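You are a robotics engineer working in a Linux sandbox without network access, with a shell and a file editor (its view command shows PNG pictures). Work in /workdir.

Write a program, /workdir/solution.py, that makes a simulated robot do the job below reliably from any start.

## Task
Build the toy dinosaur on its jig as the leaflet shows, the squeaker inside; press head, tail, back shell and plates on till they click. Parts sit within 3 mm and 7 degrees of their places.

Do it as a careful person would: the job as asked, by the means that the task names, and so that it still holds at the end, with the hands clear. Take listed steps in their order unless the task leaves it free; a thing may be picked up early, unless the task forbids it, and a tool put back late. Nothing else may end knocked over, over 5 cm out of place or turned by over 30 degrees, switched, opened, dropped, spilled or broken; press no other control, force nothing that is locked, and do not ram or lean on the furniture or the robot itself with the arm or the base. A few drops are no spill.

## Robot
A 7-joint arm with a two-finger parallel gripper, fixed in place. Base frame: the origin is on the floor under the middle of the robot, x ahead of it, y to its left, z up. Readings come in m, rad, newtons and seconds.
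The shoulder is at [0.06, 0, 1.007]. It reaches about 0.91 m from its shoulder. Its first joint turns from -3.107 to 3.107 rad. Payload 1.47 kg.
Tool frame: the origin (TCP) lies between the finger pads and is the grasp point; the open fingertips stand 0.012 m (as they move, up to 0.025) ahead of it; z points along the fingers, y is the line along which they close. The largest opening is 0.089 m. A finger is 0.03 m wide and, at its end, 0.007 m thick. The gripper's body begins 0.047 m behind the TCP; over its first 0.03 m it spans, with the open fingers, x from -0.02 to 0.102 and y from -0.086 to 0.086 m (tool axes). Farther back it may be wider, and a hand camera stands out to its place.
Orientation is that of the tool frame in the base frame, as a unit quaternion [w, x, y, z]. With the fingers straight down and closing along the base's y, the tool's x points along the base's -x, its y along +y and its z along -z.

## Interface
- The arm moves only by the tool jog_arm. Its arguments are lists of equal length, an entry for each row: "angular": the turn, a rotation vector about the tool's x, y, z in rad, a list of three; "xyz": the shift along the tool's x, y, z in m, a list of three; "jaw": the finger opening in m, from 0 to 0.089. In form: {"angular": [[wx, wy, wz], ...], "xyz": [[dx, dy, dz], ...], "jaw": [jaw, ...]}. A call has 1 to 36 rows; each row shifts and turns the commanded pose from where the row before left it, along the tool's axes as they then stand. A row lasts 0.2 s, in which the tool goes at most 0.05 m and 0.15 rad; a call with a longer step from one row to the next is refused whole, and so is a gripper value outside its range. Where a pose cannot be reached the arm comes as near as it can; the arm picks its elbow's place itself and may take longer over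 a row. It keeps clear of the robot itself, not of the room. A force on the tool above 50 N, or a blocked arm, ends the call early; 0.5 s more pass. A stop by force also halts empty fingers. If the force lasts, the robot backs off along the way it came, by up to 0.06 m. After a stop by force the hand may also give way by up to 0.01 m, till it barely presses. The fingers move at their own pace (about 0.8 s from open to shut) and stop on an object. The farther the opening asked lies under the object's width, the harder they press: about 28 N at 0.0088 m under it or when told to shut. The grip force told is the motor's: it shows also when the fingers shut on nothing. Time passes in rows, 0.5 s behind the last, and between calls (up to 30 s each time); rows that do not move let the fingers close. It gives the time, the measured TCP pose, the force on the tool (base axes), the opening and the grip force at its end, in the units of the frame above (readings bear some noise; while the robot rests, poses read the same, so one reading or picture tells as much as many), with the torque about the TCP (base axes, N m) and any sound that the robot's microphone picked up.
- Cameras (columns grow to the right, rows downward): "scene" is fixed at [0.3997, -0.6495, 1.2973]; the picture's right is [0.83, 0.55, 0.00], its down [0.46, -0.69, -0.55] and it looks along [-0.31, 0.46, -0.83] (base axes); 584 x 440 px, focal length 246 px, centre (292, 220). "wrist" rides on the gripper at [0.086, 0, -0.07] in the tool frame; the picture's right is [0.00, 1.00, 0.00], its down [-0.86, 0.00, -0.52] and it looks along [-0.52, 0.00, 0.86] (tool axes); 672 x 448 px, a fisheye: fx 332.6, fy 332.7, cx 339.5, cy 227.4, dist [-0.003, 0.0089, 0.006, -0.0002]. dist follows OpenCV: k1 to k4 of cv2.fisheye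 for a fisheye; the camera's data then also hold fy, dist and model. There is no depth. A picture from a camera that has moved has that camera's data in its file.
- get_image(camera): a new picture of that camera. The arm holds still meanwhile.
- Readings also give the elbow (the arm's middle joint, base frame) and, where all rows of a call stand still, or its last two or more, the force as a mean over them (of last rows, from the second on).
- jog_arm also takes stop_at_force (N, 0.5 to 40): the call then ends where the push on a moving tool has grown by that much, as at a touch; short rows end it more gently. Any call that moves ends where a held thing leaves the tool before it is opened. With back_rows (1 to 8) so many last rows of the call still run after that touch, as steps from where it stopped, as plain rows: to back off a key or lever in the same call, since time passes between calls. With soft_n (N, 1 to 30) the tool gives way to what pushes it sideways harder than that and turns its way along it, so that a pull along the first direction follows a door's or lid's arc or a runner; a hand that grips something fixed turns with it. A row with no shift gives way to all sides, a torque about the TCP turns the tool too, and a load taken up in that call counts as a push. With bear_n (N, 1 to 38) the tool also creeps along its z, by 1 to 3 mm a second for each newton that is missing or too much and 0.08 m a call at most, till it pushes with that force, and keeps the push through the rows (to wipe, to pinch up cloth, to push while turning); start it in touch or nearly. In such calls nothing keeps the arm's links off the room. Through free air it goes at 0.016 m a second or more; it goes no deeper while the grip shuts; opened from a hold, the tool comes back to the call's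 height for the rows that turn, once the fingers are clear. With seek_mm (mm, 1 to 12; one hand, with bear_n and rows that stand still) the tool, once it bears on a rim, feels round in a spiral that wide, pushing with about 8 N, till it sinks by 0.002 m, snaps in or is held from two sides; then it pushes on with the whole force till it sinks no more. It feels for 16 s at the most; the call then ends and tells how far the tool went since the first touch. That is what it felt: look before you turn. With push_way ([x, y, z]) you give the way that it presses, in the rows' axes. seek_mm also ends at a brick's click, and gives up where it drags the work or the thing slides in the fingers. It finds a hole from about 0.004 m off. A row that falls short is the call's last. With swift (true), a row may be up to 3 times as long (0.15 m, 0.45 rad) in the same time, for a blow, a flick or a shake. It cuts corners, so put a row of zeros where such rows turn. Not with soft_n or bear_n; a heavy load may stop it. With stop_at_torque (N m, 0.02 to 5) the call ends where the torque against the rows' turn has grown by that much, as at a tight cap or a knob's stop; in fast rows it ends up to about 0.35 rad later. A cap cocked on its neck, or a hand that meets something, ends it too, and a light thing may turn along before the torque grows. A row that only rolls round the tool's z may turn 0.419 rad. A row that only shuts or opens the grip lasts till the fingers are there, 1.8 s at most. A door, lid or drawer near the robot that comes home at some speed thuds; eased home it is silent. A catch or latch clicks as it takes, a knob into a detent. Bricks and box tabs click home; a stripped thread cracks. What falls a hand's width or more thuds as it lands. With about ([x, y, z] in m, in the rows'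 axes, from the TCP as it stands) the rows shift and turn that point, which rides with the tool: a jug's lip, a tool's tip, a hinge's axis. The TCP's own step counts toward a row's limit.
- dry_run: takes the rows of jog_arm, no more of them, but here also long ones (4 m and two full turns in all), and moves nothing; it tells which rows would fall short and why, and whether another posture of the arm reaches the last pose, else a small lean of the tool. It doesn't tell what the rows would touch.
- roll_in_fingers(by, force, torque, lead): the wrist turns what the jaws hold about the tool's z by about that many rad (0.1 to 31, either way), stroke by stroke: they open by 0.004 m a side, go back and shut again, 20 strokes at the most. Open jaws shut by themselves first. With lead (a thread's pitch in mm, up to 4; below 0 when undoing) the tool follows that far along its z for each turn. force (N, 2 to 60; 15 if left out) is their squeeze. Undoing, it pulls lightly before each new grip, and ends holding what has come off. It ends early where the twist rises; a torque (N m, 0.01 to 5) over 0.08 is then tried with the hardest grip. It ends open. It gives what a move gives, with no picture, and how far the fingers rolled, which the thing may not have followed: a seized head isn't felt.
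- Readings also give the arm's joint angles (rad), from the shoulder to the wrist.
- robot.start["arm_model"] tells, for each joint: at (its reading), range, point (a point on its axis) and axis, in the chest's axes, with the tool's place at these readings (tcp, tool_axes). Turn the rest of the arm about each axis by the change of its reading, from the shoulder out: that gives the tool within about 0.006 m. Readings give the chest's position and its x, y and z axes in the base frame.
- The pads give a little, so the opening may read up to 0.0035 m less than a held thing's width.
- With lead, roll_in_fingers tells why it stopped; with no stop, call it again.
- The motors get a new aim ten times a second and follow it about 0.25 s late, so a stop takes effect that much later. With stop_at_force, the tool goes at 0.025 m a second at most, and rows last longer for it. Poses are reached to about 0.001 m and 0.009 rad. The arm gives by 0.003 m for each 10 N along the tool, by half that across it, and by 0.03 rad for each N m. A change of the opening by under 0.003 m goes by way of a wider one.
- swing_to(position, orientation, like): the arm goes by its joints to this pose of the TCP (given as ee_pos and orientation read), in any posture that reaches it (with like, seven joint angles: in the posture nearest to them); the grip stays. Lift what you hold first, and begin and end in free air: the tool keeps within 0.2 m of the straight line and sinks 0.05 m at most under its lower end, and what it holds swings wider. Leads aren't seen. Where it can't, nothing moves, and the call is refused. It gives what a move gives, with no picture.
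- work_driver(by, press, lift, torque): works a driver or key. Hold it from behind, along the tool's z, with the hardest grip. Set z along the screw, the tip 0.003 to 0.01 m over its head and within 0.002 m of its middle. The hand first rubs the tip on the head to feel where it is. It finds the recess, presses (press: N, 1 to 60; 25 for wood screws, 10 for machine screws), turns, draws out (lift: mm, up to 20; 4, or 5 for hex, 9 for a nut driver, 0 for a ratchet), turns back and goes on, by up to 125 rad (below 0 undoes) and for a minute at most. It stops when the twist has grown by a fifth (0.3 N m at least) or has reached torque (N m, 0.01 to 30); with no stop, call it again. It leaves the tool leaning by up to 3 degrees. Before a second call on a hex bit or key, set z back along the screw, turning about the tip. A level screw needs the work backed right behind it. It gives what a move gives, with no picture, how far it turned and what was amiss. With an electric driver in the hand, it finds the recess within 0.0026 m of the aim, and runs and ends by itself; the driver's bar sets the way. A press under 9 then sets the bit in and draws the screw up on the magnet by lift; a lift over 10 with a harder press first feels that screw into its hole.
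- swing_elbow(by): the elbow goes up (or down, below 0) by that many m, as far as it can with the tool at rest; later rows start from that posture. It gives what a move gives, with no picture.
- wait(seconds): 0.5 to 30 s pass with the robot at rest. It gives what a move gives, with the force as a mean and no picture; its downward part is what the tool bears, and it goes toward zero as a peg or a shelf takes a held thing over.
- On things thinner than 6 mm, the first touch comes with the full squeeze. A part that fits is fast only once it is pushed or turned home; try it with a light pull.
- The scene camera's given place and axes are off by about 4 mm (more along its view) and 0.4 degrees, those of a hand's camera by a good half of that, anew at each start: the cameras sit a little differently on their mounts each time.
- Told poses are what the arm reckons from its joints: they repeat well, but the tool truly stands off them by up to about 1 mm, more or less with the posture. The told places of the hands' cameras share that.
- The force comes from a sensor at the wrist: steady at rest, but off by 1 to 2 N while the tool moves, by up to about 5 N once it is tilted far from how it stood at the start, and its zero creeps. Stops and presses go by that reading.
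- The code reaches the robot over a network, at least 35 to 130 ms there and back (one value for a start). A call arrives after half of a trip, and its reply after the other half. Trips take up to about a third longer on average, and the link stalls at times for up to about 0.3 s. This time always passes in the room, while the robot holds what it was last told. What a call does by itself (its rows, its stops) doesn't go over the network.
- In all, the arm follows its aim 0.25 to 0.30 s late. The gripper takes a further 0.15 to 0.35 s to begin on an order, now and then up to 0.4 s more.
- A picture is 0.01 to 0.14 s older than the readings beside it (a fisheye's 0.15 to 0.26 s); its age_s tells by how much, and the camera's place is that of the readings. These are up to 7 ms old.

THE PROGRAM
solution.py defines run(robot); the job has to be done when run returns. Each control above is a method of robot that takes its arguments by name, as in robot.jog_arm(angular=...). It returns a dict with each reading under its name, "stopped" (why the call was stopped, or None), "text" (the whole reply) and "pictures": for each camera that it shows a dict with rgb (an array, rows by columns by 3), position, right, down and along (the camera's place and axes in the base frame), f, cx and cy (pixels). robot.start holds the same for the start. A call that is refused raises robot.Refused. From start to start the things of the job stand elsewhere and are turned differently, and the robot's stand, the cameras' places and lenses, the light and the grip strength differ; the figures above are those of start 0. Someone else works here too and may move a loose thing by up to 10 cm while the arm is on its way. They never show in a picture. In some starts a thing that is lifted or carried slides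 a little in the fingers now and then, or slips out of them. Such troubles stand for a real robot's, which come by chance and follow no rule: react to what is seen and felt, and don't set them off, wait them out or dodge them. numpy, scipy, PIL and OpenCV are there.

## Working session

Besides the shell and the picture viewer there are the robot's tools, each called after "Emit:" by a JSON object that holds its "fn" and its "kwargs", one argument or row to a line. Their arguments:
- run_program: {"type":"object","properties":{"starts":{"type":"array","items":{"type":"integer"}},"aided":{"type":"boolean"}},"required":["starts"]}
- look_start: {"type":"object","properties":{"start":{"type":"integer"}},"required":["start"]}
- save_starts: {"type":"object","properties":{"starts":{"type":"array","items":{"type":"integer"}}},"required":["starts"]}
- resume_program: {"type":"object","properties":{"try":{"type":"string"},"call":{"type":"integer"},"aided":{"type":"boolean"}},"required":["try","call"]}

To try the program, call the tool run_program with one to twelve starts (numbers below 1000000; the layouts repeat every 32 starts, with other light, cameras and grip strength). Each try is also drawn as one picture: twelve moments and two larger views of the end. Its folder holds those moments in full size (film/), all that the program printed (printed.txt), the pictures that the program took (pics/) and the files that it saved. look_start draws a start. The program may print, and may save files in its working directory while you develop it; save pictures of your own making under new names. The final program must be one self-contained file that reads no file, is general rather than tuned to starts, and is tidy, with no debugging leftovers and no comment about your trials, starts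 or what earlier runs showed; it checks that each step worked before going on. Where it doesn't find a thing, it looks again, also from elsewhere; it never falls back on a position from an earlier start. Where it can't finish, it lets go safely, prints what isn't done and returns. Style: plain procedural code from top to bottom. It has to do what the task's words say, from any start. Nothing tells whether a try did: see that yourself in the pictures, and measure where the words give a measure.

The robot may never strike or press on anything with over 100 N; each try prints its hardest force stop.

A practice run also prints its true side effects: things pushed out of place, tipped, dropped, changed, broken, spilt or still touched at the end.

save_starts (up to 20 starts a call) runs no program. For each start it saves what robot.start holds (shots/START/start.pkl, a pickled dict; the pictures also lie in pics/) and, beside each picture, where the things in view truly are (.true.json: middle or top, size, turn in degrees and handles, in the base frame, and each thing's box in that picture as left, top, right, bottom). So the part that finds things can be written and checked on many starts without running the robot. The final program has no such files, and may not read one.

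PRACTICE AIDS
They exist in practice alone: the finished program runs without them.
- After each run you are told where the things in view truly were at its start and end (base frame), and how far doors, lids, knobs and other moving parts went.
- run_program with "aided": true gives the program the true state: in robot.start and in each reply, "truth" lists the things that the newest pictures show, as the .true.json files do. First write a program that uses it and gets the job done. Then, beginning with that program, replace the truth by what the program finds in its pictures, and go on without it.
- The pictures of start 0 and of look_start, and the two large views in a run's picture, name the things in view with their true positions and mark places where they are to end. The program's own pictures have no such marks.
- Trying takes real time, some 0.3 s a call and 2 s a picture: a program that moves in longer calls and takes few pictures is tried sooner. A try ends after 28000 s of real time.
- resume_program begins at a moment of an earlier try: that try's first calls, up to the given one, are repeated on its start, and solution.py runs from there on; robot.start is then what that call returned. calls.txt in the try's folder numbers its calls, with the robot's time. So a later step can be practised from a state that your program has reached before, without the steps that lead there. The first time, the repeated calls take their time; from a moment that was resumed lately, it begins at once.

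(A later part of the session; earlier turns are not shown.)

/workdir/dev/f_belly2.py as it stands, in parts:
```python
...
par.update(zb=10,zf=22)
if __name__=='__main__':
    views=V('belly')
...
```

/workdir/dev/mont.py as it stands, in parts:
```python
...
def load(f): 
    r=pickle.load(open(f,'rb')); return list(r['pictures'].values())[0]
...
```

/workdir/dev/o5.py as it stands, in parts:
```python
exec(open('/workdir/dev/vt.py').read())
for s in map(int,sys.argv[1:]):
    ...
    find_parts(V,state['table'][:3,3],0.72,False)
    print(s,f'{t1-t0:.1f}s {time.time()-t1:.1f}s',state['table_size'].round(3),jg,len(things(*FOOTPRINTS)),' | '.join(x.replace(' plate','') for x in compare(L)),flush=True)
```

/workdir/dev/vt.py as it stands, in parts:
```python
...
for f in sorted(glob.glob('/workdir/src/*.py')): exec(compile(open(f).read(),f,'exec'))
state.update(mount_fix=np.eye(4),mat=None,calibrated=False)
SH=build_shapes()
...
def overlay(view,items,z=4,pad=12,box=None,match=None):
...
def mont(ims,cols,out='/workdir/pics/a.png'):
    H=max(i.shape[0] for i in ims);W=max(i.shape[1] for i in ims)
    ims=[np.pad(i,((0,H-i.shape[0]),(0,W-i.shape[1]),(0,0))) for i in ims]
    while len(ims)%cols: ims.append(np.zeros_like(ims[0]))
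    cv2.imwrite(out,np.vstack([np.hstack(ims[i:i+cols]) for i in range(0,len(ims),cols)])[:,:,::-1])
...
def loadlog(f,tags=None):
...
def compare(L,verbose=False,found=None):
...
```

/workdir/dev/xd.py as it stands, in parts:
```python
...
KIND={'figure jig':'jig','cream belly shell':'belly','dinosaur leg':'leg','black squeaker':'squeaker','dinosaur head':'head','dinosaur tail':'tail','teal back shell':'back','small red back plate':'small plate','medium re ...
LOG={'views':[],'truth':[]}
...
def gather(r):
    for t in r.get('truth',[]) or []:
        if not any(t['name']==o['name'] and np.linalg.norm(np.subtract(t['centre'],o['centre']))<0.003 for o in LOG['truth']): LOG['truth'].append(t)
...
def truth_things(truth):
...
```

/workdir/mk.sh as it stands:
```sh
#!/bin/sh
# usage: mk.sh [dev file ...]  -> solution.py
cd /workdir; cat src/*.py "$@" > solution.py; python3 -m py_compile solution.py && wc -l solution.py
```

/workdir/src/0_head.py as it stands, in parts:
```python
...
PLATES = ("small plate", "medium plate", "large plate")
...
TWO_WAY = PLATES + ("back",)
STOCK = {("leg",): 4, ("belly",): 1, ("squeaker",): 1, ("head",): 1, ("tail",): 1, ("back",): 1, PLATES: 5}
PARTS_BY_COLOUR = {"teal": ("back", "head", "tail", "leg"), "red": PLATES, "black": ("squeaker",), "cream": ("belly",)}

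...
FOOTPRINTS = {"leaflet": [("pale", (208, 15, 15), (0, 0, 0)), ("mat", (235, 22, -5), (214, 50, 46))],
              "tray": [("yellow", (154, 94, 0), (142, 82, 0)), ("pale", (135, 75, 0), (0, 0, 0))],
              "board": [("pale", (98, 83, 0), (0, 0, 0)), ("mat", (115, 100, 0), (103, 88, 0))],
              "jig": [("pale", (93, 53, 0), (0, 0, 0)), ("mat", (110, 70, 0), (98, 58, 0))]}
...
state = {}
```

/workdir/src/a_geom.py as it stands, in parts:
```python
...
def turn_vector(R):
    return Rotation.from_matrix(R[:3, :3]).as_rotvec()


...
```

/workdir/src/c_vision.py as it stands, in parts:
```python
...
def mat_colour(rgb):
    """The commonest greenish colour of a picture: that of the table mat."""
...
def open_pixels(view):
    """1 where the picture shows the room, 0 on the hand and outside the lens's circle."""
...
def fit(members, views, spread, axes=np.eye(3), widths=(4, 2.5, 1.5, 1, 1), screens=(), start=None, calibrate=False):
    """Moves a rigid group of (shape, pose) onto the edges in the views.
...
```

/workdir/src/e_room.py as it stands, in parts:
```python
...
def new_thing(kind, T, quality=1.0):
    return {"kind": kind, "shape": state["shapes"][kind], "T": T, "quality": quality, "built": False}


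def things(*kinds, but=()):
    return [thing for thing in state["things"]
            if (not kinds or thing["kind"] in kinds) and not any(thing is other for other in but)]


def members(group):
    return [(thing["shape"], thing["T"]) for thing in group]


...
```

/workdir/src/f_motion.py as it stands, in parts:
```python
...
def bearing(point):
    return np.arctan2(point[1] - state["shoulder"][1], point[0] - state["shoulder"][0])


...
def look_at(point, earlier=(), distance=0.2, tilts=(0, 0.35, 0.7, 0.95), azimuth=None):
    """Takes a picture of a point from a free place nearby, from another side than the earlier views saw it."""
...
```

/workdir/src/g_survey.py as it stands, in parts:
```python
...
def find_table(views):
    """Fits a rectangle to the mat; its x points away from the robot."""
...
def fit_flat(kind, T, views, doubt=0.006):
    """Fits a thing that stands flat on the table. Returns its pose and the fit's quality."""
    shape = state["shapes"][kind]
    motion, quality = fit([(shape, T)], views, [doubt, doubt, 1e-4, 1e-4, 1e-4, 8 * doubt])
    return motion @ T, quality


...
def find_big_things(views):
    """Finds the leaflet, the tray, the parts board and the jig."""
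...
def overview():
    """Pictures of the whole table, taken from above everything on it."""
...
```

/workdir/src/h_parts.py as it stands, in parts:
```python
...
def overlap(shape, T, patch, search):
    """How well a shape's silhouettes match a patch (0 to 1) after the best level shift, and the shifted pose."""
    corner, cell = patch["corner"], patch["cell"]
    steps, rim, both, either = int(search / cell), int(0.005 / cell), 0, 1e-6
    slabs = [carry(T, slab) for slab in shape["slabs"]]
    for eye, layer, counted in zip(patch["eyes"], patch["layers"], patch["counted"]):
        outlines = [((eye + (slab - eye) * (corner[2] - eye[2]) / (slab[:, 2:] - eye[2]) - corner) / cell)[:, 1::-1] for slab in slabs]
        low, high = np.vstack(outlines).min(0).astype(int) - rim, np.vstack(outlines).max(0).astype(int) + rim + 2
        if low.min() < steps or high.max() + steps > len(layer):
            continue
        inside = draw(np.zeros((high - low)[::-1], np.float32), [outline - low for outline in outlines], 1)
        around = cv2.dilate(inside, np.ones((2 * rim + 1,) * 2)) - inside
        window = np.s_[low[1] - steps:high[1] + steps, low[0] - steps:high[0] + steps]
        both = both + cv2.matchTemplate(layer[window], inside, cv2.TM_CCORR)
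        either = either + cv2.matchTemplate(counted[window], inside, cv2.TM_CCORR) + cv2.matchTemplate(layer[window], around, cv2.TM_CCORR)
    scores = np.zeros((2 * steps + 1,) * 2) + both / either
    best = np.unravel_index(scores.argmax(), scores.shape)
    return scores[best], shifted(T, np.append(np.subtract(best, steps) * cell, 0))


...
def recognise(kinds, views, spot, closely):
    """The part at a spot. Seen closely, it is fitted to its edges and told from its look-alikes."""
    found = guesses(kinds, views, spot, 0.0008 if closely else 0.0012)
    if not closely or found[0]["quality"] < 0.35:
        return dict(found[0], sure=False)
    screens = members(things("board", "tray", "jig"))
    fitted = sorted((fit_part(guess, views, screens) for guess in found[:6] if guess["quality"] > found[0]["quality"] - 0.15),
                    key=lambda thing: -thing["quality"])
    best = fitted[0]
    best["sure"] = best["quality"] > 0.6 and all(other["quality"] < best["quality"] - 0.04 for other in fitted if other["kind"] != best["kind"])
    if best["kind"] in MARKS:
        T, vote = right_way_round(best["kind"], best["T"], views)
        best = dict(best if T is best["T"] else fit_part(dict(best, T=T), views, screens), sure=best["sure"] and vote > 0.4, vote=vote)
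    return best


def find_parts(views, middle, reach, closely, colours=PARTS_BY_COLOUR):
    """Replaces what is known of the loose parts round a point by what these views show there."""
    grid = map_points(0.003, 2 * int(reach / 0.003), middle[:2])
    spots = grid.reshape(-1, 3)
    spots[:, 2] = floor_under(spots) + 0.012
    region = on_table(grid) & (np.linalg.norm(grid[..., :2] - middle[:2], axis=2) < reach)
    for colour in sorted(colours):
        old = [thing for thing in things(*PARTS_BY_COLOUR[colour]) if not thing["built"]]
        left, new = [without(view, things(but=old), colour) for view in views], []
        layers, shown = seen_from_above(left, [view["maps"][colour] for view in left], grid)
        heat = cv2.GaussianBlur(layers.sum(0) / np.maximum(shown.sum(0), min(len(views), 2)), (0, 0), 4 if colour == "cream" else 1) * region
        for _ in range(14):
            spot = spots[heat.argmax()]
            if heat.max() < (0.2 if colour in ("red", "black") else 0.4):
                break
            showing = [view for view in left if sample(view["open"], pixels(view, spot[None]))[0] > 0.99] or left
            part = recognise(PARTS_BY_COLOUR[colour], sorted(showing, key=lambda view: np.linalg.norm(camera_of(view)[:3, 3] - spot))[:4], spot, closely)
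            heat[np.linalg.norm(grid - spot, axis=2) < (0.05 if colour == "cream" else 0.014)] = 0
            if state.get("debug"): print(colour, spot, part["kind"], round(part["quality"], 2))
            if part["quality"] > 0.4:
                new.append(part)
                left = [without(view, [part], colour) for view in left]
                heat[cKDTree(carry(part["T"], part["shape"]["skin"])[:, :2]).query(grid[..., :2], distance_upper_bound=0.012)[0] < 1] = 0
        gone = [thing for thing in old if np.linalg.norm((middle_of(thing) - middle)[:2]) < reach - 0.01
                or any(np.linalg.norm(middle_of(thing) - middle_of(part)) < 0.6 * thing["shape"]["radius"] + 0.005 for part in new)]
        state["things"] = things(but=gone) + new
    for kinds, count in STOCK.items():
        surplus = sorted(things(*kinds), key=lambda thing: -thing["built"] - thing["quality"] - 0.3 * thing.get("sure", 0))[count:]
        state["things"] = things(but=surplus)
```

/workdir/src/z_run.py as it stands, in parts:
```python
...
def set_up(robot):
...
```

```bash
cd /workdir; python3 - <<'EOF'
p='/workdir/src/h_parts.py'; s=open(p).read()
s=s.replace('''        around = cv2.dilate(inside, np.ones((2 * rim + 1,) * 2)) - inside
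''','''        inside = (inside + cv2.erode(inside, cv2.getStructuringElement(cv2.MORPH_CROSS, (3, 3)))) / 2
        around = cv2.dilate(inside, np.ones((2 * rim + 1,) * 2)) - inside
''')
s=s[:s.index('    for kinds, count in STOCK')]
s=s.replace('''    if not closely or found[0]["quality"] < 0.35:
        return dict(found[0], sure=False)
''','''    likeness = {thing["kind"]: thing["quality"] for thing in found[::-1]}
    if not closely or found[0]["quality"] < 0.35:
        return dict(found[0], likeness=likeness)
''')
s=s.replace('''    return best


def find_parts''','''    return dict(best, likeness=likeness)


def find_parts''')
open(p,'w').write(s)
p='/workdir/src/0_head.py'; s=open(p).read()
s=s.replace('''STOCK = {("leg",): 4, ("belly",): 1, ("squeaker",): 1, ("head",): 1, ("tail",): 1, ("back",): 1, PLATES: 5}
''','')
open(p,'w').write(s)
p='/workdir/src/e_room.py'; s=open(p).read()
s=s.replace('''"quality": quality, "built": False}''','''"quality": quality, "built": False, "sure": False}''')
open(p,'w').write(s)
EOF
cat > dev/x6.py <<'EOF'
def run(robot):
    set_up(robot); state['mat']=mat_colour(robot.start['pictures']['wrist']['rgb']); gather(robot.start)
    LOG['start']={k:v for k,v in robot.start.items()}
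    LOG['tag']='over'; views=overview(); find_big_things(views)
    state['things']+=[t for t in truth_things(LOG['truth']) if t['kind'] not in FOOTPRINTS]
    J=things('jig')[0]['T'][:3,3]; seen=[]; LOG['tag']='jig'
    for k in range(4):
        v=look_at(J,seen,0.22,tilts=(0,) if k<3 else (0.6,-0.4,0.35))
        if v: seen.append(v)
        else: print('no jig view')
    raw=[t for t in LOG['truth'] if KIND[t['name']] not in FOOTPRINTS]
    rng=np.random.default_rng(int(abs(J[0]*1e5+J[1]*1e4)))
    score=[(t.get('tilt',0)>1)*3+(np.hypot(t['centre'][0]-.06,t['centre'][1])>0.8)*1+rng.random()*1.5 for t in raw]
    pick=sorted(np.argsort(score)[::-1][:8],key=lambda i:bearing(raw[i]['centre']))
    for i in pick:
        seen=[]; LOG['tag']=('part',raw[i]['name'],raw[i]['centre'])
        for k in range(3):
            v=look_at(np.array(raw[i]['centre']),seen)
            if v: seen.append(v)
            else: print('no view',raw[i],k)
    pickle.dump(LOG,open('log.pkl','wb'))
EOF
./mk.sh dev/xd.py dev/x6.py; df -h /workdir | tail -1
```

```text
1247 solution.py
/dev/vda        252G  2.2G   79G   3% /
```

Emit:
{"fn": "run_program", "kwargs": {
  "starts": [65,67,68,72,74,77,81,82,87,89],
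  "aided": true
}}

```text
start 65: the program ran to its end; ended at 136 s after 101 calls; force stops 0; side effects: none; picture: runs/019_start65/film.png
truly, at the start (base frame, m): figure jig middle [0.534, 0.187, 0.75], turned -45.0 degrees; cream belly shell middle [0.263, 0.519, 0.763], turned -177.0 degrees; dinosaur leg middle [0.63, 0.322, 0.754], turned 19.0 degrees; dinosaur leg middle [0.758, 0.219, 0.754], turned 110.0 degrees; dinosaur leg middle [0.472, 0.118, 0.754], turned 139.0 degrees; dinosaur leg middle [0.785, 0.064, 0.757], turned -125.0 degrees; black squeaker middle [0.48, 0.023, 0.752], turned 19.0 degrees; dinosaur head middle [0.359, 0.44, 0.759], turned -18.0 degrees; dinosaur tail middle [0.452, 0.33, 0.759], turned -88.0 degrees; teal back shell middle [0.284, 0.234, 0.761], turned 105.0 degrees; small red back plate middle [0.658, 0.127, 0.754], turned -113.0 degrees; medium red back plate middle [0.626, 0.379, 0.758], turned -176.0 degrees; large red back plate middle [0.757, 0.036, 0.769], turned -44.0 degrees; medium red back plate middle [0.761, -0.134, 0.745], turned 45.0 degrees; small red back plate middle [0.885, -0.057, 0.754], turned 46.0 degrees
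truly, at the end (base frame, m): figure jig middle [0.534, 0.187, 0.75], turned -45.0 degrees; cream belly shell middle [0.263, 0.519, 0.763], turned -177.0 degrees; dinosaur leg middle [0.63, 0.322, 0.754], turned 19.0 degrees; dinosaur leg middle [0.758, 0.219, 0.754], turned 110.0 degrees; dinosaur leg middle [0.472, 0.118, 0.754], turned 139.0 degrees; dinosaur leg middle [0.785, 0.064, 0.757], turned -125.0 degrees; black squeaker middle [0.48, 0.023, 0.752], turned 19.0 degrees; dinosaur head middle [0.359, 0.44, 0.759], turned -18.0 degrees; dinosaur tail middle [0.452, 0.33, 0.759], turned -88.0 degrees; teal back shell middle [0.284, 0.234, 0.761], turned 105.0 degrees; medium red back plate middle [0.626, 0.379, 0.758], turned -176.0 degrees; tray of dinosaur shells middle [0.355, 0.388, 0.747], turned -46.0 degrees

start 67: the program ran to its end; ended at 138 s after 102 calls; force stops 0; side effects: none; picture: runs/019_start67/film.png
truly, at the start (base frame, m): figure jig middle [0.363, 0.291, 0.75], turned 133.0 degrees; cream belly shell middle [0.055, 0.568, 0.763], turned -108.0 degrees; dinosaur leg middle [0.528, 0.099, 0.76], turned -33.0 degrees; dinosaur leg middle [0.56, 0.353, 0.754], turned -42.0 degrees; dinosaur leg middle [0.387, 0.39, 0.754], turned 125.0 degrees; dinosaur leg middle [0.469, 0.341, 0.754], turned -69.0 degrees; black squeaker middle [0.746, 0.005, 0.752], turned -165.0 degrees; dinosaur head middle [0.455, 0.509, 0.755], turned 98.0 degrees; dinosaur tail middle [0.365, 0.565, 0.755], turned -94.0 degrees; teal back shell middle [0.272, 0.663, 0.761], turned 115.0 degrees; small red back plate middle [0.496, 0.309, 0.754], turned -148.0 degrees; medium red back plate middle [0.639, 0.374, 0.758],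 turned -109.0 degrees; large red back plate middle [0.617, 0.186, 0.769], turned -45.0 degrees; medium red back plate middle [0.776, 0.095, 0.758], turned 177.0 degrees; small red back plate middle [0.582, -0.043, 0.747], turned -110.0 degrees; tray of dinosaur shells middle [0.148, 0.543, 0.747], turned -63.0 degrees
truly, at the end (base frame, m): figure jig middle [0.363, 0.291, 0.75], turned 133.0 degrees; cream belly shell middle [0.055, 0.568, 0.763], turned -108.0 degrees; dinosaur leg middle [0.528, 0.099, 0.76], turned -33.0 degrees; dinosaur leg middle [0.56, 0.353, 0.754], turned -42.0 degrees; dinosaur leg middle [0.387, 0.39, 0.754], turned 125.0 degrees; dinosaur leg middle [0.469, 0.341, 0.754], turned -69.0 degrees; black squeaker middle [0.746, 0.005, 0.752], turned -165.0 degrees; dinosaur head middle [0.455, 0.509, 0.755], turned 98.0 degrees; dinosaur tail middle [0.365, 0.565, 0.755], turned -94.0 degrees; teal back shell middle [0.272, 0.663, 0.761], turned 115.0 degrees; small red back plate middle [0.496, 0.309, 0.754], turned -148.0 degrees; medium red back plate middle [0.639, 0.374, 0.758], turned -109.0 degrees; large red back plate middle [0.617, 0.186, 0.769], turned -45.0 degrees; medium red back plate middle [0.776, 0.095, 0.758], turned 177.0 degrees; small red back plate middle [0.582, -0.043, 0.747], turned -110.0 degrees; tray of dinosaur shells middle [0.148, 0.543, 0.747], turned -63.0 degrees

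start 68: the program ran to its end; ended at 128 s after 103 calls; force stops 0; side effects: none; picture: runs/019_start68/film.png
truly, at the start (base frame, m): figure jig middle [0.389, -0.254, 0.75], turned -178.0 degrees; cream belly shell middle [0.339, 0.047, 0.763], turned -100.0 degrees; dinosaur leg middle [0.573, -0.17, 0.754], turned 138.0 degrees; dinosaur leg middle [0.381, -0.347, 0.754], turned -139.0 degrees; dinosaur leg middle [0.359, -0.617, 0.754], turned 142.0 degrees; dinosaur leg middle [0.556, -0.499, 0.757], turned -52.0 degrees; black squeaker middle [0.425, -0.46, 0.758], turned -89.0 degrees; dinosaur head middle [0.476, -0.023, 0.759], turned 60.0 degrees; dinosaur tail middle [0.583, -0.034, 0.755], turned -89.0 degrees; teal back shell middle [0.484, 0.109, 0.765], turned -107.0 degrees; small red back plate middle [0.579, -0.226, 0.754], turned -67.0 degrees; medium red back plate middle [0.636, -0.414, 0.758], turned -163.0 degrees; large red back plate middle [0.518, -0.505, 0.769], turned -90.0 degrees; medium red back plate middle [0.456, -0.5, 0.764], turned 32.0 degrees; small red back plate middle [0.638, -0.626, 0.754], turned 153.0 degrees; white parts board middle [0.46, -0.505, 0.749], turned -90.0 degrees
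truly, at the end (base frame, m): figure jig middle [0.389, -0.254, 0.75], turned -178.0 degrees; cream belly shell middle [0.339, 0.047, 0.763], turned -100.0 degrees; dinosaur leg middle [0.381, -0.347, 0.754], turned -139.0 degrees; dinosaur head middle [0.476, -0.023, 0.759], turned 60.0 degrees; dinosaur tail middle [0.583, -0.034, 0.755], turned -89.0 degrees; teal back shell middle [0.484, 0.109, 0.765], turned -107.0 degrees; tray of dinosaur shells middle [0.428, 0.057, 0.747], turned -104.0 degrees

start 72: the program ran to its end; ended at 129 s after 101 calls; force stops 0; side effects: none; picture: runs/019_start72/film.png
truly, at the start (base frame, m): figure jig middle [0.527, 0.308, 0.75], turned -86.0 degrees; cream belly shell middle [0.375, 0.219, 0.759], turned 142.0 degrees; dinosaur leg middle [0.635, -0.015, 0.751], turned -46.0 degrees; dinosaur leg middle [0.879, 0.006, 0.754], turned -51.0 degrees; dinosaur leg middle [0.551, 0.067, 0.751], turned 135.0 degrees; dinosaur leg middle [0.506, 0.102, 0.754], turned 4.0 degrees; black squeaker middle [0.649, -0.061, 0.752], turned -49.0 degrees; dinosaur head middle [0.274, 0.319, 0.755], turned 176.0 degrees; dinosaur tail middle [0.49, 0.551, 0.755], turned 150.0 degrees; teal back shell middle [0.211, 0.575, 0.765], turned 84.0 degrees; small red back plate middle [0.723, 0.267, 0.754], turned 33.0 degrees; medium red back plate middle [0.67, 0.367, 0.758], turned -77.0 degrees; large red back plate middle [0.723, 0.151, 0.769], turned -45.0 degrees; medium red back plate middle [0.799, 0.05, 0.758], turned -32.0 degrees; small red back plate middle [0.852, 0.169, 0.754], turned -67.0 degrees; white parts board middle [0.682, 0.11, 0.749], turned -45.0 degrees
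truly, at the end (base frame, m): figure jig middle [0.527, 0.308, 0.75], turned -86.0 degrees; cream belly shell middle [0.375, 0.219, 0.759], turned 142.0 degrees; dinosaur leg middle [0.635, -0.015, 0.751], turned -46.0 degrees; dinosaur leg middle [0.879, 0.006, 0.754], turned -51.0 degrees; black squeaker middle [0.649, -0.061, 0.752], turned -49.0 degrees; dinosaur tail middle [0.49, 0.551, 0.755], turned 150.0 degrees; teal back shell middle [0.211, 0.575, 0.765], turned 84.0 degrees; small red back plate middle [0.723, 0.267, 0.754], turned 33.0 degrees; medium red back plate middle [0.67, 0.367, 0.758], turned -77.0 degrees; large red back plate middle [0.723, 0.151, 0.769], turned -45.0 degrees; tray of dinosaur shells middle [0.271, 0.54, 0.747], turned -42.0 degrees

start 74: the program ran to its end; ended at 136 s after 103 calls; force stops 0; side effects: none; picture: runs/019_start74/film.png
truly, at the start (base frame, m): figure jig middle [0.39, 0.246, 0.75], turned -144.0 degrees; cream belly shell middle [0.3, 0.486, 0.763], turned 11.0 degrees; dinosaur leg middle [0.766, 0.353, 0.754], turned 63.0 degrees; dinosaur leg middle [0.417, 0.11, 0.754], turned -176.0 degrees; dinosaur leg middle [0.54, 0.039, 0.757], turned 141.0 degrees; dinosaur leg middle [0.678, 0.205, 0.754], turned 176.0 degrees; black squeaker middle [0.69, 0.046, 0.752], turned -89.0 degrees; dinosaur head middle [0.114, 0.41, 0.755], turned -137.0 degrees; dinosaur tail middle [0.168, 0.353, 0.755], turned -83.0 degrees; teal back shell middle [0.166, 0.601, 0.766], turned 4.0 degrees; small red back plate middle [0.739, 0.207, 0.754], turned -59.0 degrees; medium red back plate middle [0.592, 0.267, 0.758], turned 45.0 degrees; large red back plate middle [0.606,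 0.192, 0.769], turned -44.0 degrees; medium red back plate middle [0.87, 0.205, 0.758], turned 78.0 degrees; small red back plate middle [0.658, 0.166, 0.76], turned -133.0 degrees; tray of dinosaur shells middle [0.253, 0.537, 0.747], turned -55.0 degrees
truly, at the end (base frame, m): figure jig middle [0.39, 0.246, 0.75], turned -144.0 degrees; cream belly shell middle [0.3, 0.486, 0.763], turned 11.0 degrees; dinosaur leg middle [0.766, 0.353, 0.754], turned 63.0 degrees; dinosaur leg middle [0.417, 0.11, 0.754], turned -176.0 degrees; dinosaur leg middle [0.54, 0.039, 0.757], turned 141.0 degrees; dinosaur leg middle [0.678, 0.205, 0.754], turned 176.0 degrees; black squeaker middle [0.69, 0.046, 0.752], turned -89.0 degrees; dinosaur head middle [0.114, 0.41, 0.755], turned -137.0 degrees; dinosaur tail middle [0.168, 0.353, 0.755], turned -83.0 degrees; teal back shell middle [0.166, 0.601, 0.766], turned 4.0 degrees; medium red back plate middle [0.592, 0.267, 0.758], turned 45.0 degrees; large red back plate middle [0.606, 0.192, 0.769], turned -44.0 degrees; medium red back plate middle [0.87, 0.205, 0.758], turned 78.0 degrees; small red back plate middle [0.658, 0.166, 0.76], turned -133.0 degrees; tray of dinosaur shells middle [0.253, 0.537, 0.747], turned -55.0 degrees

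start 77: the program ran to its end; ended at 128 s after 102 calls; force stops 0; side effects: none; picture: runs/019_start77/film.png
truly, at the start (base frame, m): figure jig middle [0.485, 0.182, 0.75], turned 41.0 degrees; cream belly shell middle [0.393, 0.291, 0.762], turned 80.0 degrees; dinosaur leg middle [0.577, 0.079, 0.757], turned -26.0 degrees; dinosaur leg middle [0.767, 0.01, 0.76], turned 109.0 degrees; dinosaur leg middle [0.635, 0.312, 0.754], turned 33.0 degrees; dinosaur leg middle [0.645, 0.23, 0.754], turned 45.0 degrees; black squeaker middle [0.828, 0.118, 0.752], turned -176.0 degrees; dinosaur head middle [0.37, 0.431, 0.759], turned 72.0 degrees; dinosaur tail middle [0.215, 0.371, 0.755], turned -128.0 degrees; teal back shell middle [0.559, 0.451, 0.761], turned 139.0 degrees; small red back plate middle [0.777, 0.27, 0.754], turned 108.0 degrees; medium red back plate middle [0.573, 0.297, 0.758], turned -76.0 degrees; large red back plate middle [0.759, 0.115, 0.769], turned -45.0 degrees; medium red back plate middle [0.566, 0.038, 0.758], turned 2.0 degrees; small red back plate middle [0.826, -0.027, 0.754], turned 40.0 degrees; tray of dinosaur shells middle [0.329, 0.463, 0.747], turned -45.0 degrees
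truly, at the end (base frame, m): figure jig middle [0.485, 0.182, 0.75], turned 41.0 degrees; cream belly shell middle [0.393, 0.291, 0.762], turned 80.0 degrees; dinosaur leg middle [0.577, 0.079, 0.757], turned -26.0 degrees; dinosaur leg middle [0.767, 0.01, 0.76], turned 109.0 degrees; dinosaur leg middle [0.635, 0.312, 0.754], turned 33.0 degrees; dinosaur leg middle [0.645, 0.23, 0.754], turned 45.0 degrees; black squeaker middle [0.828, 0.118, 0.752], turned -176.0 degrees; dinosaur head middle [0.37, 0.431, 0.759], turned 72.0 degrees; dinosaur tail middle [0.215, 0.371, 0.755], turned -128.0 degrees; teal back shell middle [0.559, 0.451, 0.761], turned 139.0 degrees; small red back plate middle [0.777, 0.27, 0.754], turned 108.0 degrees; medium red back plate middle [0.573, 0.297, 0.758], turned -76.0 degrees; large red back plate middle [0.759, 0.115, 0.769], turned -45.0 degrees; medium red back plate middle [0.566, 0.038, 0.758], turned 2.0 degrees; small red back plate middle [0.826, -0.027, 0.754], turned 40.0 degrees; tray of dinosaur shells middle [0.329, 0.463, 0.747], turned -45.0 degrees

start 81: the program ran to its end; ended at 135 s after 107 calls; force stops 0; side effects: none; picture: runs/019_start81/film.png
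truly, at the start (base frame, m): figure jig middle [0.494, -0.148, 0.75], turned -93.0 degrees; cream belly shell middle [0.353, 0.222, 0.763], turned -5.0 degrees; dinosaur leg middle [0.319, -0.437, 0.754], turned 164.0 degrees; dinosaur leg middle [0.617, -0.423, 0.754], turned 164.0 degrees; dinosaur leg middle [0.345, -0.244, 0.754], turned 115.0 degrees; dinosaur leg middle [0.4, -0.257, 0.754], turned -155.0 degrees; black squeaker middle [0.578, -0.472, 0.752], turned -53.0 degrees; dinosaur head middle [0.392, 0.053, 0.759], turned 76.0 degrees; dinosaur tail middle [0.381, -0.107, 0.755], turned 80.0 degrees; teal back shell middle [0.505, 0.19, 0.765], turned -93.0 degrees; small red back plate middle [0.358, -0.354, 0.747], turned 141.0 degrees; medium red back plate middle [0.646, -0.336, 0.758], turned 85.0 degrees; large red back plate middle [0.518, -0.405, 0.769], turned -90.0 degrees; medium red back plate middle [0.632, -0.473, 0.758], turned -138.0 degrees; white parts board middle [0.46, -0.405, 0.749], turned -90.0 degrees
truly, at the end (base frame, m): figure jig middle [0.494, -0.148, 0.75], turned -93.0 degrees; cream belly shell middle [0.353, 0.222, 0.763], turned -5.0 degrees; dinosaur leg middle [0.617, -0.423, 0.754], turned 164.0 degrees; dinosaur leg middle [0.4, -0.257, 0.754], turned -155.0 degrees; black squeaker middle [0.578, -0.472, 0.752], turned -53.0 degrees; dinosaur head middle [0.392, 0.053, 0.759], turned 76.0 degrees; dinosaur tail middle [0.381, -0.107, 0.755], turned 80.0 degrees; teal back shell middle [0.505, 0.19, 0.765], turned -93.0 degrees; tray of dinosaur shells middle [0.452, 0.15, 0.747], turned -90.0 degrees

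start 82: the program ran to its end; ended at 134 s after 103 calls; force stops 0; side effects: none; picture: runs/019_start82/film.png
truly, at the start (base frame, m): figure jig middle [0.448, 0.079, 0.75], turned 3.0 degrees; cream belly shell middle [0.297, 0.378, 0.762], turned -118.0 degrees; dinosaur leg middle [0.289, 0.022, 0.754], turned -151.0 degrees; dinosaur leg middle [0.581, -0.38, 0.754], turned 41.0 degrees; dinosaur leg middle [0.299, 0.104, 0.754], turned 97.0 degrees; dinosaur leg middle [0.268, -0.176, 0.754], turned 167.0 degrees; black squeaker middle [0.351, -0.042, 0.752], turned 139.0 degrees; dinosaur head middle [0.47, 0.411, 0.759], turned 55.0 degrees; dinosaur tail middle [0.252, 0.246, 0.755], turned 59.0 degrees; teal back shell middle [0.658, 0.45, 0.761], turned 124.0 degrees; small red back plate middle [0.48, -0.09, 0.745], turned 33.0 degrees; medium red back plate middle [0.637, -0.239, 0.758], turned -98.0 degrees; large red back plate middle [0.468, -0.205, 0.769], turned -90.0 degrees; medium red back plate middle [0.513, -0.292, 0.745], turned 119.0 degrees; small red back plate middle [0.538, -0.411, 0.754], turned 103.0 degrees; tray of dinosaur shells middle [0.41, 0.345, 0.747], turned -90.0 degrees
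truly, at the end (base frame, m): figure jig middle [0.448, 0.079, 0.75], turned 3.0 degrees; cream belly shell middle [0.297, 0.378, 0.762], turned -118.0 degrees; dinosaur leg middle [0.289, 0.022, 0.754], turned -151.0 degrees; dinosaur leg middle [0.581, -0.38, 0.754], turned 41.0 degrees; dinosaur leg middle [0.299, 0.104, 0.754], turned 97.0 degrees; dinosaur leg middle [0.268, -0.176, 0.754], turned 167.0 degrees; black squeaker middle [0.351, -0.042, 0.752], turned 139.0 degrees; dinosaur head middle [0.47, 0.411, 0.759], turned 55.0 degrees; dinosaur tail middle [0.252, 0.246, 0.755], turned 59.0 degrees; teal back shell middle [0.658, 0.45, 0.761], turned 124.0 degrees; medium red back plate middle [0.513, -0.292, 0.745], turned 119.0 degrees; tray of dinosaur shells middle [0.41, 0.345, 0.747], turned -90.0 degrees

start 87: the program ran to its end; ended at 135 s after 106 calls; force stops 0; side effects: none; picture: runs/019_start87/film.png
truly, at the start (base frame, m): figure jig middle [0.421, -0.077, 0.75], turned -71.0 degrees; cream belly shell middle [0.335, 0.379, 0.761], turned 7.0 degrees; dinosaur leg middle [0.463, -0.254, 0.76], turned 127.0 degrees; dinosaur leg middle [0.455, -0.495, 0.754], turned 47.0 degrees; dinosaur leg middle [0.532, -0.558, 0.754], turned 135.0 degrees; dinosaur leg middle [0.34, -0.315, 0.754], turned -93.0 degrees; black squeaker middle [0.382, -0.403, 0.758], turned 162.0 degrees; dinosaur head middle [0.653, 0.241, 0.755], turned -57.0 degrees; dinosaur tail middle [0.409, 0.248, 0.759], turned 113.0 degrees; teal back shell middle [0.482, 0.296, 0.765], turned 100.0 degrees; small red back plate middle [0.601, -0.2, 0.754], turned 24.0 degrees; medium red back plate middle [0.566, -0.128, 0.758],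 turned -29.0 degrees; large red back plate middle [0.518, -0.305, 0.769], turned -90.0 degrees; small red back plate middle [0.704, -0.56, 0.754], turned 14.0 degrees; white parts board middle [0.46, -0.305, 0.749], turned -90.0 degrees
truly, at the end (base frame, m): figure jig middle [0.421, -0.077, 0.75], turned -71.0 degrees; cream belly shell middle [0.335, 0.379, 0.761], turned 7.0 degrees; dinosaur leg middle [0.463, -0.254, 0.76], turned 127.0 degrees; dinosaur leg middle [0.455, -0.495, 0.754], turned 47.0 degrees; dinosaur leg middle [0.532, -0.558, 0.754], turned 135.0 degrees; dinosaur leg middle [0.34, -0.315, 0.754], turned -93.0 degrees; black squeaker middle [0.382, -0.403, 0.758], turned 162.0 degrees; dinosaur head middle [0.653, 0.241, 0.755], turned -57.0 degrees; dinosaur tail middle [0.409, 0.248, 0.759], turned 113.0 degrees; teal back shell middle [0.482, 0.296, 0.765], turned 100.0 degrees; medium red back plate middle [0.566, -0.128, 0.758], turned -29.0 degrees; tray of dinosaur shells middle [0.458, 0.298, 0.747], turned -87.0 degrees

start 89: the program ran to its end; ended at 131 s after 105 calls; force stops 0; side effects: none; picture: runs/019_start89/film.png
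truly, at the start (base frame, m): figure jig middle [0.499, 0.293, 0.75], turned -45.0 degrees; cream belly shell middle [0.178, 0.402, 0.759], turned -79.0 degrees; dinosaur leg middle [0.771, 0.003, 0.754], turned 77.0 degrees; dinosaur leg middle [0.423, 0.162, 0.754], turned -84.0 degrees; dinosaur leg middle [0.626, -0.006, 0.751], turned -37.0 degrees; dinosaur leg middle [0.561, 0.385, 0.754], turned 87.0 degrees; black squeaker middle [0.659, 0.253, 0.752], turned -47.0 degrees; dinosaur head middle [0.333, 0.25, 0.755], turned -151.0 degrees; dinosaur tail middle [0.445, 0.715, 0.755], turned 121.0 degrees; teal back shell middle [0.274, 0.542, 0.765], turned -174.0 degrees; small red back plate middle [0.634, 0.099, 0.76], turned 11.0 degrees; medium red back plate middle [0.614, 0.339, 0.758], turned -101.0 degrees; large red back plate middle [0.723, 0.15, 0.769], turned -45.0 degrees; small red back plate middle [0.851, 0.051, 0.754], turned -11.0 degrees; tray of dinosaur shells middle [0.294, 0.498, 0.747], turned -45.0 degrees; dinosaur leaflet middle [0.702, 0.441, 0.873], turned -46.0 degrees
truly, at the end (base frame, m): figure jig middle [0.499, 0.293, 0.75], turned -45.0 degrees; cream belly shell middle [0.178, 0.402, 0.759], turned -79.0 degrees; dinosaur leg middle [0.771, 0.003, 0.754], turned 77.0 degrees; dinosaur leg middle [0.626, -0.006, 0.751], turned -37.0 degrees; dinosaur leg middle [0.561, 0.385, 0.754], turned 87.0 degrees; black squeaker middle [0.659, 0.253, 0.752], turned -47.0 degrees; dinosaur head middle [0.333, 0.25, 0.755], turned -151.0 degrees; dinosaur tail middle [0.445, 0.715, 0.755], turned 121.0 degrees; teal back shell middle [0.274, 0.542, 0.765], turned -174.0 degrees; medium red back plate middle [0.614, 0.339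, 0.758], turned -101.0 degrees; large red back plate middle [0.723, 0.15, 0.769], turned -45.0 degrees; tray of dinosaur shells middle [0.294, 0.498, 0.747], turned -45.0 degrees
```

```bash
cd /workdir
cat >> src/g_survey.py <<'EOF'


def calibrate(views):
    """Corrects the camera's mount, and the jig's pose with it, from views of the jig from several sides."""
    jig = things("jig")[0]
    for widths in ((9, 6, 4, 3, 2), (2, 1.5, 1, 1)):
        motion, jig["quality"] = fit(members([jig]), views, [0.006, 0.006, 0.001, 1e-4, 1e-4, 0.03], widths=widths, calibrate=True)
        jig["T"] = motion @ jig["T"]
    state["calibrated"] = jig["quality"] > 0.55
    return state["calibrated"]
EOF
cat > dev/o7.py <<'EOF'
exec(open('/workdir/dev/vt.py').read())
def prep(s):
    L,V=loadlog(glob.glob(f'/workdir/runs/*_start{s}/log.pkl')[0]); O=[v for v in V if v['tag']=='over']; find_table(O); find_big_things(O)
    calibrate([v for v in V if v['tag']=='jig'])
    for v in V: v['open']=open_pixels(v)
    for t in things('tray','board','leaflet'): t['T'],t['quality']=fit_flat(t['kind'],t['T'],O)
    return L,V,O
if __name__=='__main__':
  for s in map(int,sys.argv[1:]):
    L,V,O=prep(s); j=things('jig')[0]; tr=[t for t in L['truth'] if 'jig' in t['name']][0]
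    print(s,'jig q%.2f'%j['quality'],((j['T'][:3,3]-tr['centre']+[0,0,.01])*1000).round(1),'mount',(state['mount_fix'][:3,3]*1000).round(1),np.degrees(turn_vector(state['mount_fix'])).round(2),[round(t['quality'],2) for t in things()])
    t1=time.time(); find_parts(O,state['table'][:3,3],0.72,False)
    print('   ',f'{time.time()-t1:.1f}s',' | '.join(x.replace(' plate','') for x in compare(L)),flush=True)
EOF
(python3 dev/o7.py 65 67 68 72 74 > /tmp/a.txt 2>&1 & python3 dev/o7.py 77 81 82 87 89 > /tmp/b.txt 2>&1; wait); cat /tmp/a.txt /tmp/b.txt | sed 's/ tilt0\/0//g; s/ dy-\?[0-9]*//g' | cut -c1-330
```

```text
65 jig q0.72 [0.9 2.6 1.8] mount [ 2.7  1.8 -5.5] [-0.39 -0.25  0.68] [np.float64(0.78), np.float64(0.56), np.float64(0.64), np.float64(0.72)]
    27.6s squeaker-> q0.44 5mm | tail-> q0.61 9mm | small-> q0.48 4mm | medium->large q0.47 4mm | large->medium q0.56 7mm | medium-> q0.68 8mm tilt90/90 | small-> q0.50 1mm
67 jig q0.79 [-0.7 -2.  -1.5] mount [ 0.5  0.7 -6.3] [-0.09  0.27 -0.07] [np.float64(0.87), np.float64(0.89), np.float64(0.84), np.float64(0.79)]
    15.9s tail->leg q0.58 3mm tilt0/90 | large->medium q0.68 4mm | EXTRA leg [0.366 0.594 0.752] q0.69
68 jig q0.83 [-0.4 -1.4 -0.8] mount [-1.2 -0.4  1.2] [0.12 0.26 0.23] [np.float64(0.85), np.float64(0.87), np.float64(0.81), np.float64(0.83)]
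    12.4s large->medium q0.72 7mm
72 jig q0.77 [-0.3 -1.1  1.5] mount [-2.7  1.9  1. ] [-0.13  0.13 -0.41] [np.float64(0.73), np.float64(0.88), np.float64(0.72), np.float64(0.77)]
    24.9s tail->leg q0.65 7mm tilt0/90 | small-> q0.52 2mm | large->medium q0.67 9mm | EXTRA leg [0.516 0.534 0.752] q0.66
74 jig q0.73 [ 1.4  0.6 -0.5] mount [-1.  -0.8 -4.1] [-0.09 -0.25  0.38] [np.float64(0.81), np.float64(0.76), np.float64(0.77), np.float64(0.73)]
    20.4s tail->leg q0.66 3mm tilt0/90 | back-> q0.82 13mm tilt2/0 | medium->small q0.69 3mm | large->medium q0.64 7mm | EXTRA leg [0.163 0.387 0.752] q0.67
77 jig q0.76 [-1.3 -0.   0. ] mount [ 3.1  2.4 -8.6] [-0.07 -0.01  0.06] [np.float64(0.86), np.float64(0.86), np.float64(0.82), np.float64(0.76)]
    19.0s tail->leg q0.65 6mm tilt0/90 | large->medium q0.75 8mm | EXTRA leg [0.233 0.396 0.752] q0.68
81 jig q0.73 [ 0.8  0.8 -0.8] mount [-0.8 -1.4 -2.3] [ 0.26  0.33 -0.58] [np.float64(0.83), np.float64(0.72), np.float64(0.35), np.float64(0.73)]
    23.0s MISS belly [0.353, 0.222, 0.763] tilt6 | squeaker-> q0.42 5mm tilt0/90 | head->leg q0.57 8mm tilt0/17 | tail->leg q0.45 3mm | MISS back [0.505, 0.19, 0.765] tilt0 | small-> q0.43 4mm tilt76/90 | medium->small q0.62 5mm | large->small q0.40 8mm | small-> q0.44 4mm | EXTRA head [0.521 0.176 0.759] q0.65 | EXTRA leg [0.51
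82 jig q0.79 [-0.6 -0.5 -0.5] mount [ 1.8  1.5 -2.5] [-0.02 -0.52  0.26] [np.float64(0.79), np.float64(0.74), np.float64(0.81), np.float64(0.79)]
    18.7s head->tail q0.57 6mm | back-> q0.86 13mm | medium->small q0.66 4mm | large->medium q0.61 7mm | EXTRA belly [0.458 0.257 0.763] q0.52 | EXTRA leg [0.457 0.397 0.761] q0.70
87 jig q0.78 [ 0.3  0.9 -1. ] mount [ 0.8  1.7 -3.5] [ 0.14 -0.11 -0.14] [np.float64(0.83), np.float64(0.91), np.float64(0.82), np.float64(0.78)]
    12.7s tail->leg q0.59 7mm tilt0/17 | large->small q0.68 4mm | EXTRA squeaker [ 0.848 -0.294  0.753] q0.62 | EXTRA squeaker [ 0.791 -0.294  0.753] q0.46 | EXTRA leg [0.419 0.228 0.758] q0.60
89 jig q0.77 [ 0.5  0.1 -1.6] mount [ 1.   1.  -4.7] [ 0.06 -0.03  0.01] [np.float64(0.84), np.float64(0.95), np.float64(0.85), np.float64(0.77)]
    13.6s tail->leg q0.67 5mm tilt0/90 | medium->small q0.71 6mm | large->medium q0.73 6mm | EXTRA squeaker [0.891 0.317 0.753] q0.46 | EXTRA leg [0.462 0.686 0.752] q0.72
```

```bash
cd /workdir; cat > dev/o8.py <<'EOF'
__name__='x'; exec(open('/workdir/dev/o7.py').read())
L,V,O=prep(int(sys.argv[1]))
print([v['picture']['age_s'] for v in L['views'][:9]])
ims=[overlay(v,members(things('jig','board','tray')),z=1,box=(672,448)) for v in O]+[overlay(v,members(things('jig')),z=2,box=(336,224)) for v in V if v['tag']=='jig']
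mont(ims,3)
EOF
python3 dev/o8.py 81
```

```text
[0.203, 0.181, 0.202, 0.19, 0.198, 0.205, 0.199, 0.183, 0.186]
```

View /workdir/pics/a.png

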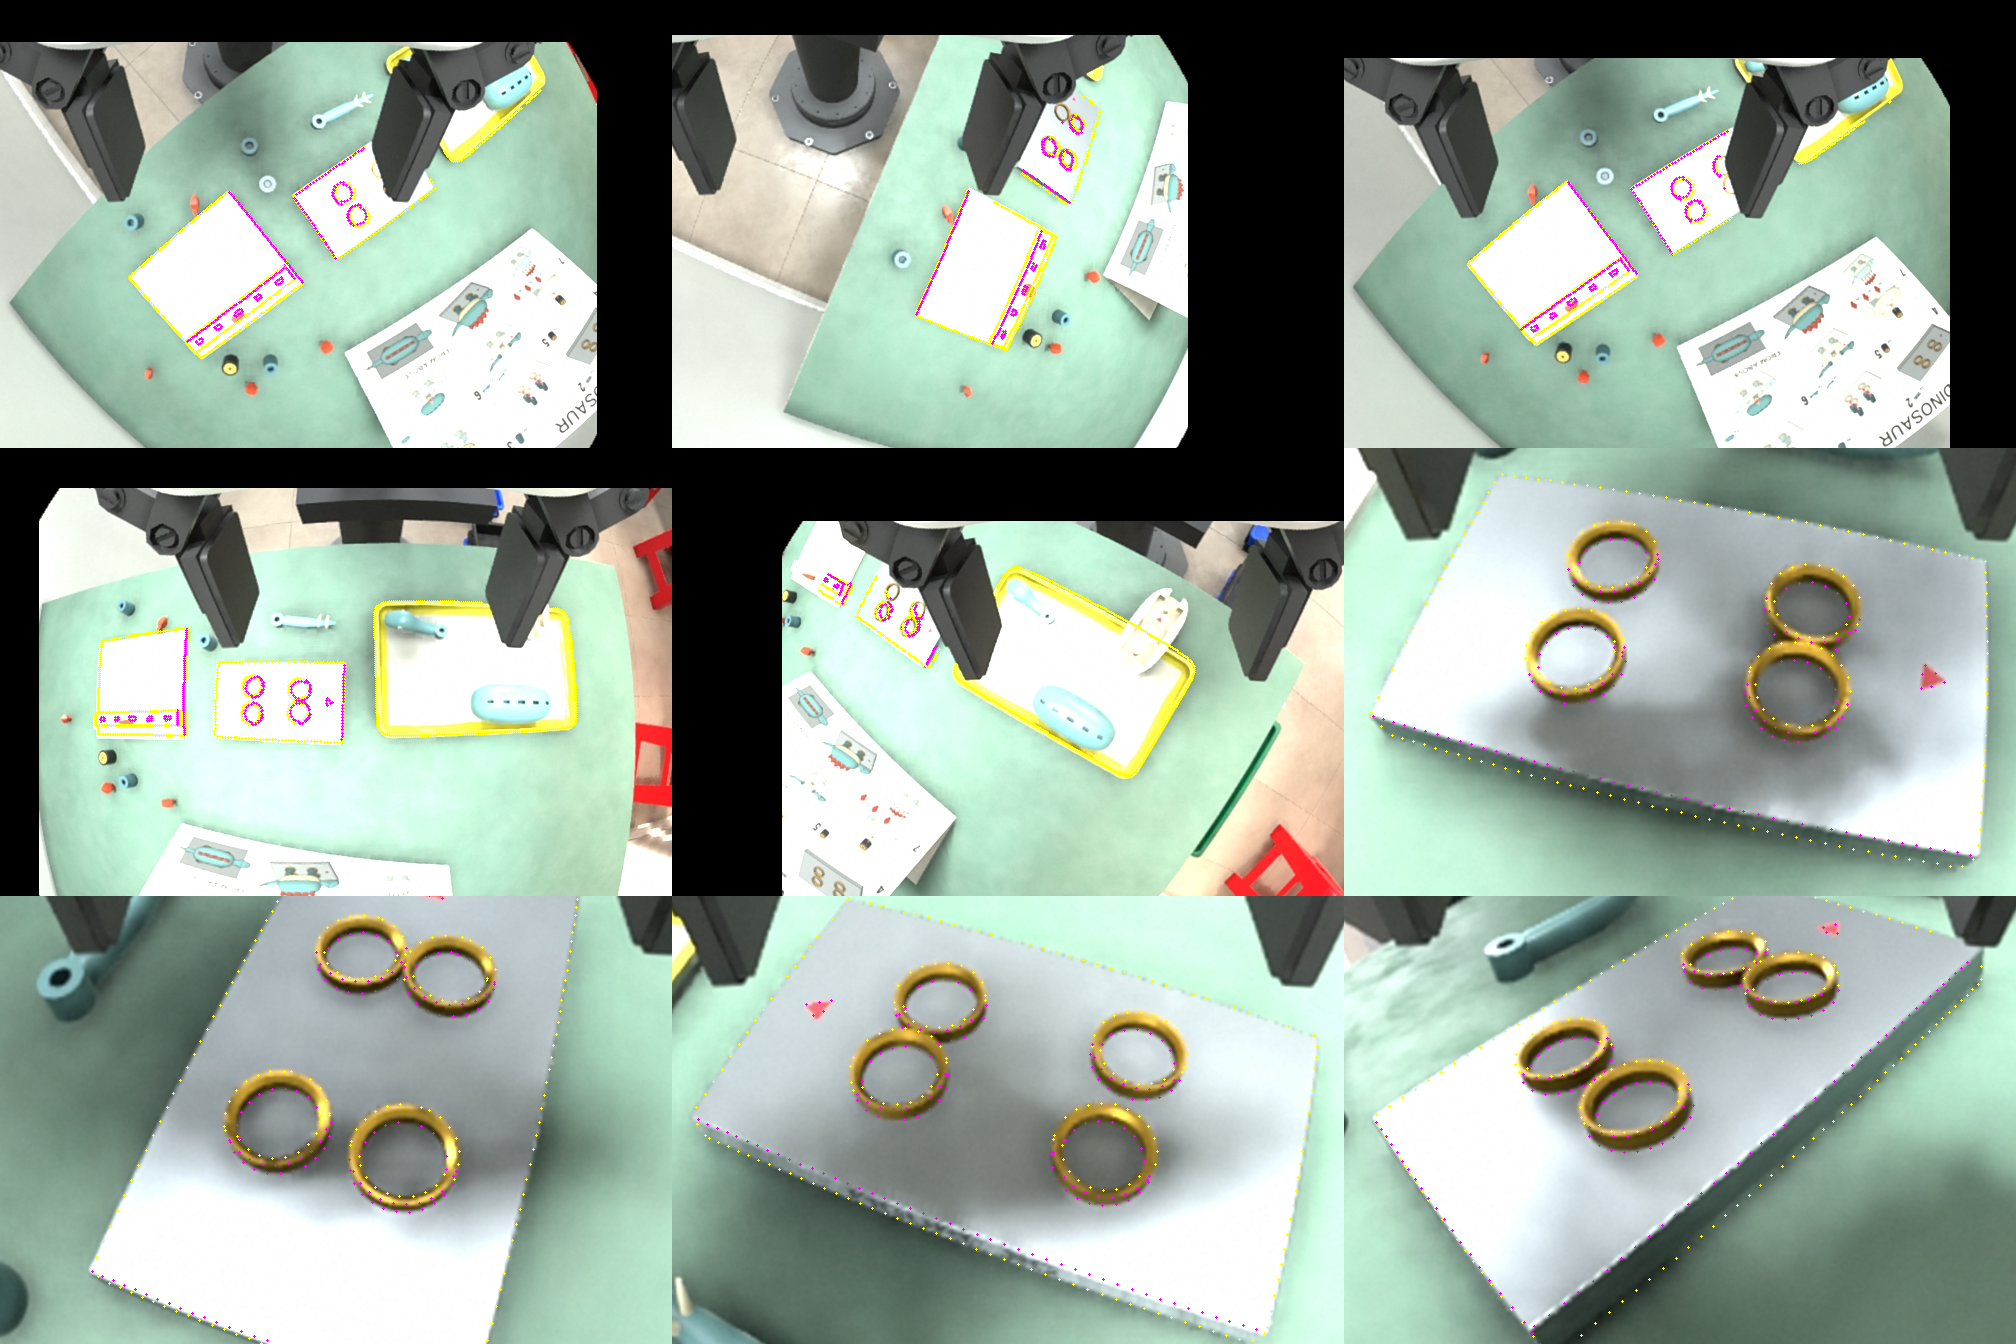

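```bash
cd /workdir; cat > dev/o9.py <<'EOF'
exec(open('/workdir/dev/vt.py').read())
L,V=loadlog(glob.glob(f'/workdir/runs/*_start{sys.argv[1]}/log.pkl')[0])
P=[v for v in V if v['tag'][0]=='part' and any(k in v['tag'][1] for k in sys.argv[2:])]
ims=[]
for v in P[:9]:
    w=np.s_[74:374,186:486]; m=v['maps']
    ims+=[v['rgb'][w][::-1,::-1],(np.clip(np.dstack([m['red']+m['cream']*.6+m['black']*.5,m['cream']*.6,m['teal']+m['black']*.5]),0,1)[w][::-1,::-1]*255).astype(np.uint8)]
mont(ims,6)
EOF
python3 dev/o9.py 81 belly small head tail back\ shell; python3 - <<'EOF'
exec(open('/workdir/dev/vt.py').read())
for s in list(range(32,64))+[65,67,68,72,74,77,81,82,87,89]:
    L=pickle.load(open(glob.glob(f'/workdir/runs/01[6789]_start{s}/log.pkl')[0],'rb'))
    m=[mat_colour(v['picture']['rgb']) for v in L['views'][:5]]
    print(s,np.round(m[0][:2],2),[int(np.exp(x[2])-6) for x in m],end=' ; ')
EOF
```

```text
32 [-0.21 -0.1 ] [90, 101, 95, 97, 96] ; 33 [-0.24 -0.1 ] [119, 151, 121, 147, 167] ; 34 [-0.2  -0.11] [102, 116, 103, 102, 117] ; 35 [-0.19 -0.13] [106, 106, 109, 114, 112] ; 36 [-0.24 -0.09] [103, 121, 98, 124, 125] ; 37 [-0.26 -0.15] [133, 121, 130, 130, 142] ; 38 [-0.23 -0.12] [104, 127, 95, 120, 115] ; 39 [-0.21 -0.09] [120, 113, 112, 118, 107] ; 40 [-0.21 -0.08] [139, 148, 111, 112, 119] ; 41 [-0.19 -0.11] [122, 105, 112, 119, 109] ; 42 [-0.19 -0.18] [137, 134, 104, 134, 121] ; 43 [-0.21 -0.16] [102, 97, 112, 100, 102] ; 44 [-0.3  -0.08] [123, 129, 102, 125, 131] ; 45 [-0.18 -0.16] [105, 101, 97, 104, 110] ; 46 [-0.26 -0.12] [106, 120, 92, 120, 111] ; 47 [-0.23 -0.13] [118, 110, 114, 122, 111] ; 48 [-0.24 -0.15] [86, 94, 86, 96, 82] ; 49 [-0.15 -0.18] [120, 131, 115, 130, 109] ; 50 [-0.25 -0.08] [131, 125, 112, 133, 139] ; 51 [-0.21 -0.16] [111, 145, 116, 145, 139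] ; 52 [-0.18 -0.14] [106, 114, 110, 112, 101] ; 53 [-0.26 -0.1 ] [86, 96, 94, 93, 91] ; 54 [-0.21 -0.12] [120, 116, 110, 110, 121] ; 55 [-0.24 -0.14] [114, 113, 115, 119, 117] ; 56 [-0.27 -0.14] [108, 115, 112, 127, 122] ; 57 [-0.26 -0.07] [103, 116, 102, 124, 117] ; 58 [-0.13 -0.17] [137, 121, 119, 126, 115] ; 59 [-0.22 -0.08] [99, 108, 98, 117, 133] ; 60 [-0.19 -0.15] [119, 114, 122, 120, 108] ; 61 [-0.19 -0.12] [106, 116, 113, 120, 116] ; 62 [-0.24 -0.09] [96, 88, 103, 94, 92] ; 63 [-0.2  -0.15] [108, 128, 104, 127, 128] ; 65 [-0.25 -0.09] [125, 148, 108, 137, 128] ; 67 [-0.23 -0.18] [136, 122, 116, 142, 124] ; 68 [-0.23 -0.14] [116, 130, 102, 139, 131] ; 72 [-0.25 -0.06] [109, 109, 128, 122, 123] ; 74 [-0.28 -0.11] [107, 108, 114, 121, 120] ; 77 [-0.23 -0.13] [98, 116, 103, 130, 126] ; 81 [-0.21 -0.12] [203, 231, 186, 236, 231] ; 82 [-0.15 -0.15] [90, 83, 76, 84, 82] ; 87 [-0.26 -0.05] [118, 137, 106, 141, 137] ; 89 [-0.25 -0.13] [103, 122, 97, 125, 121] ; 
```

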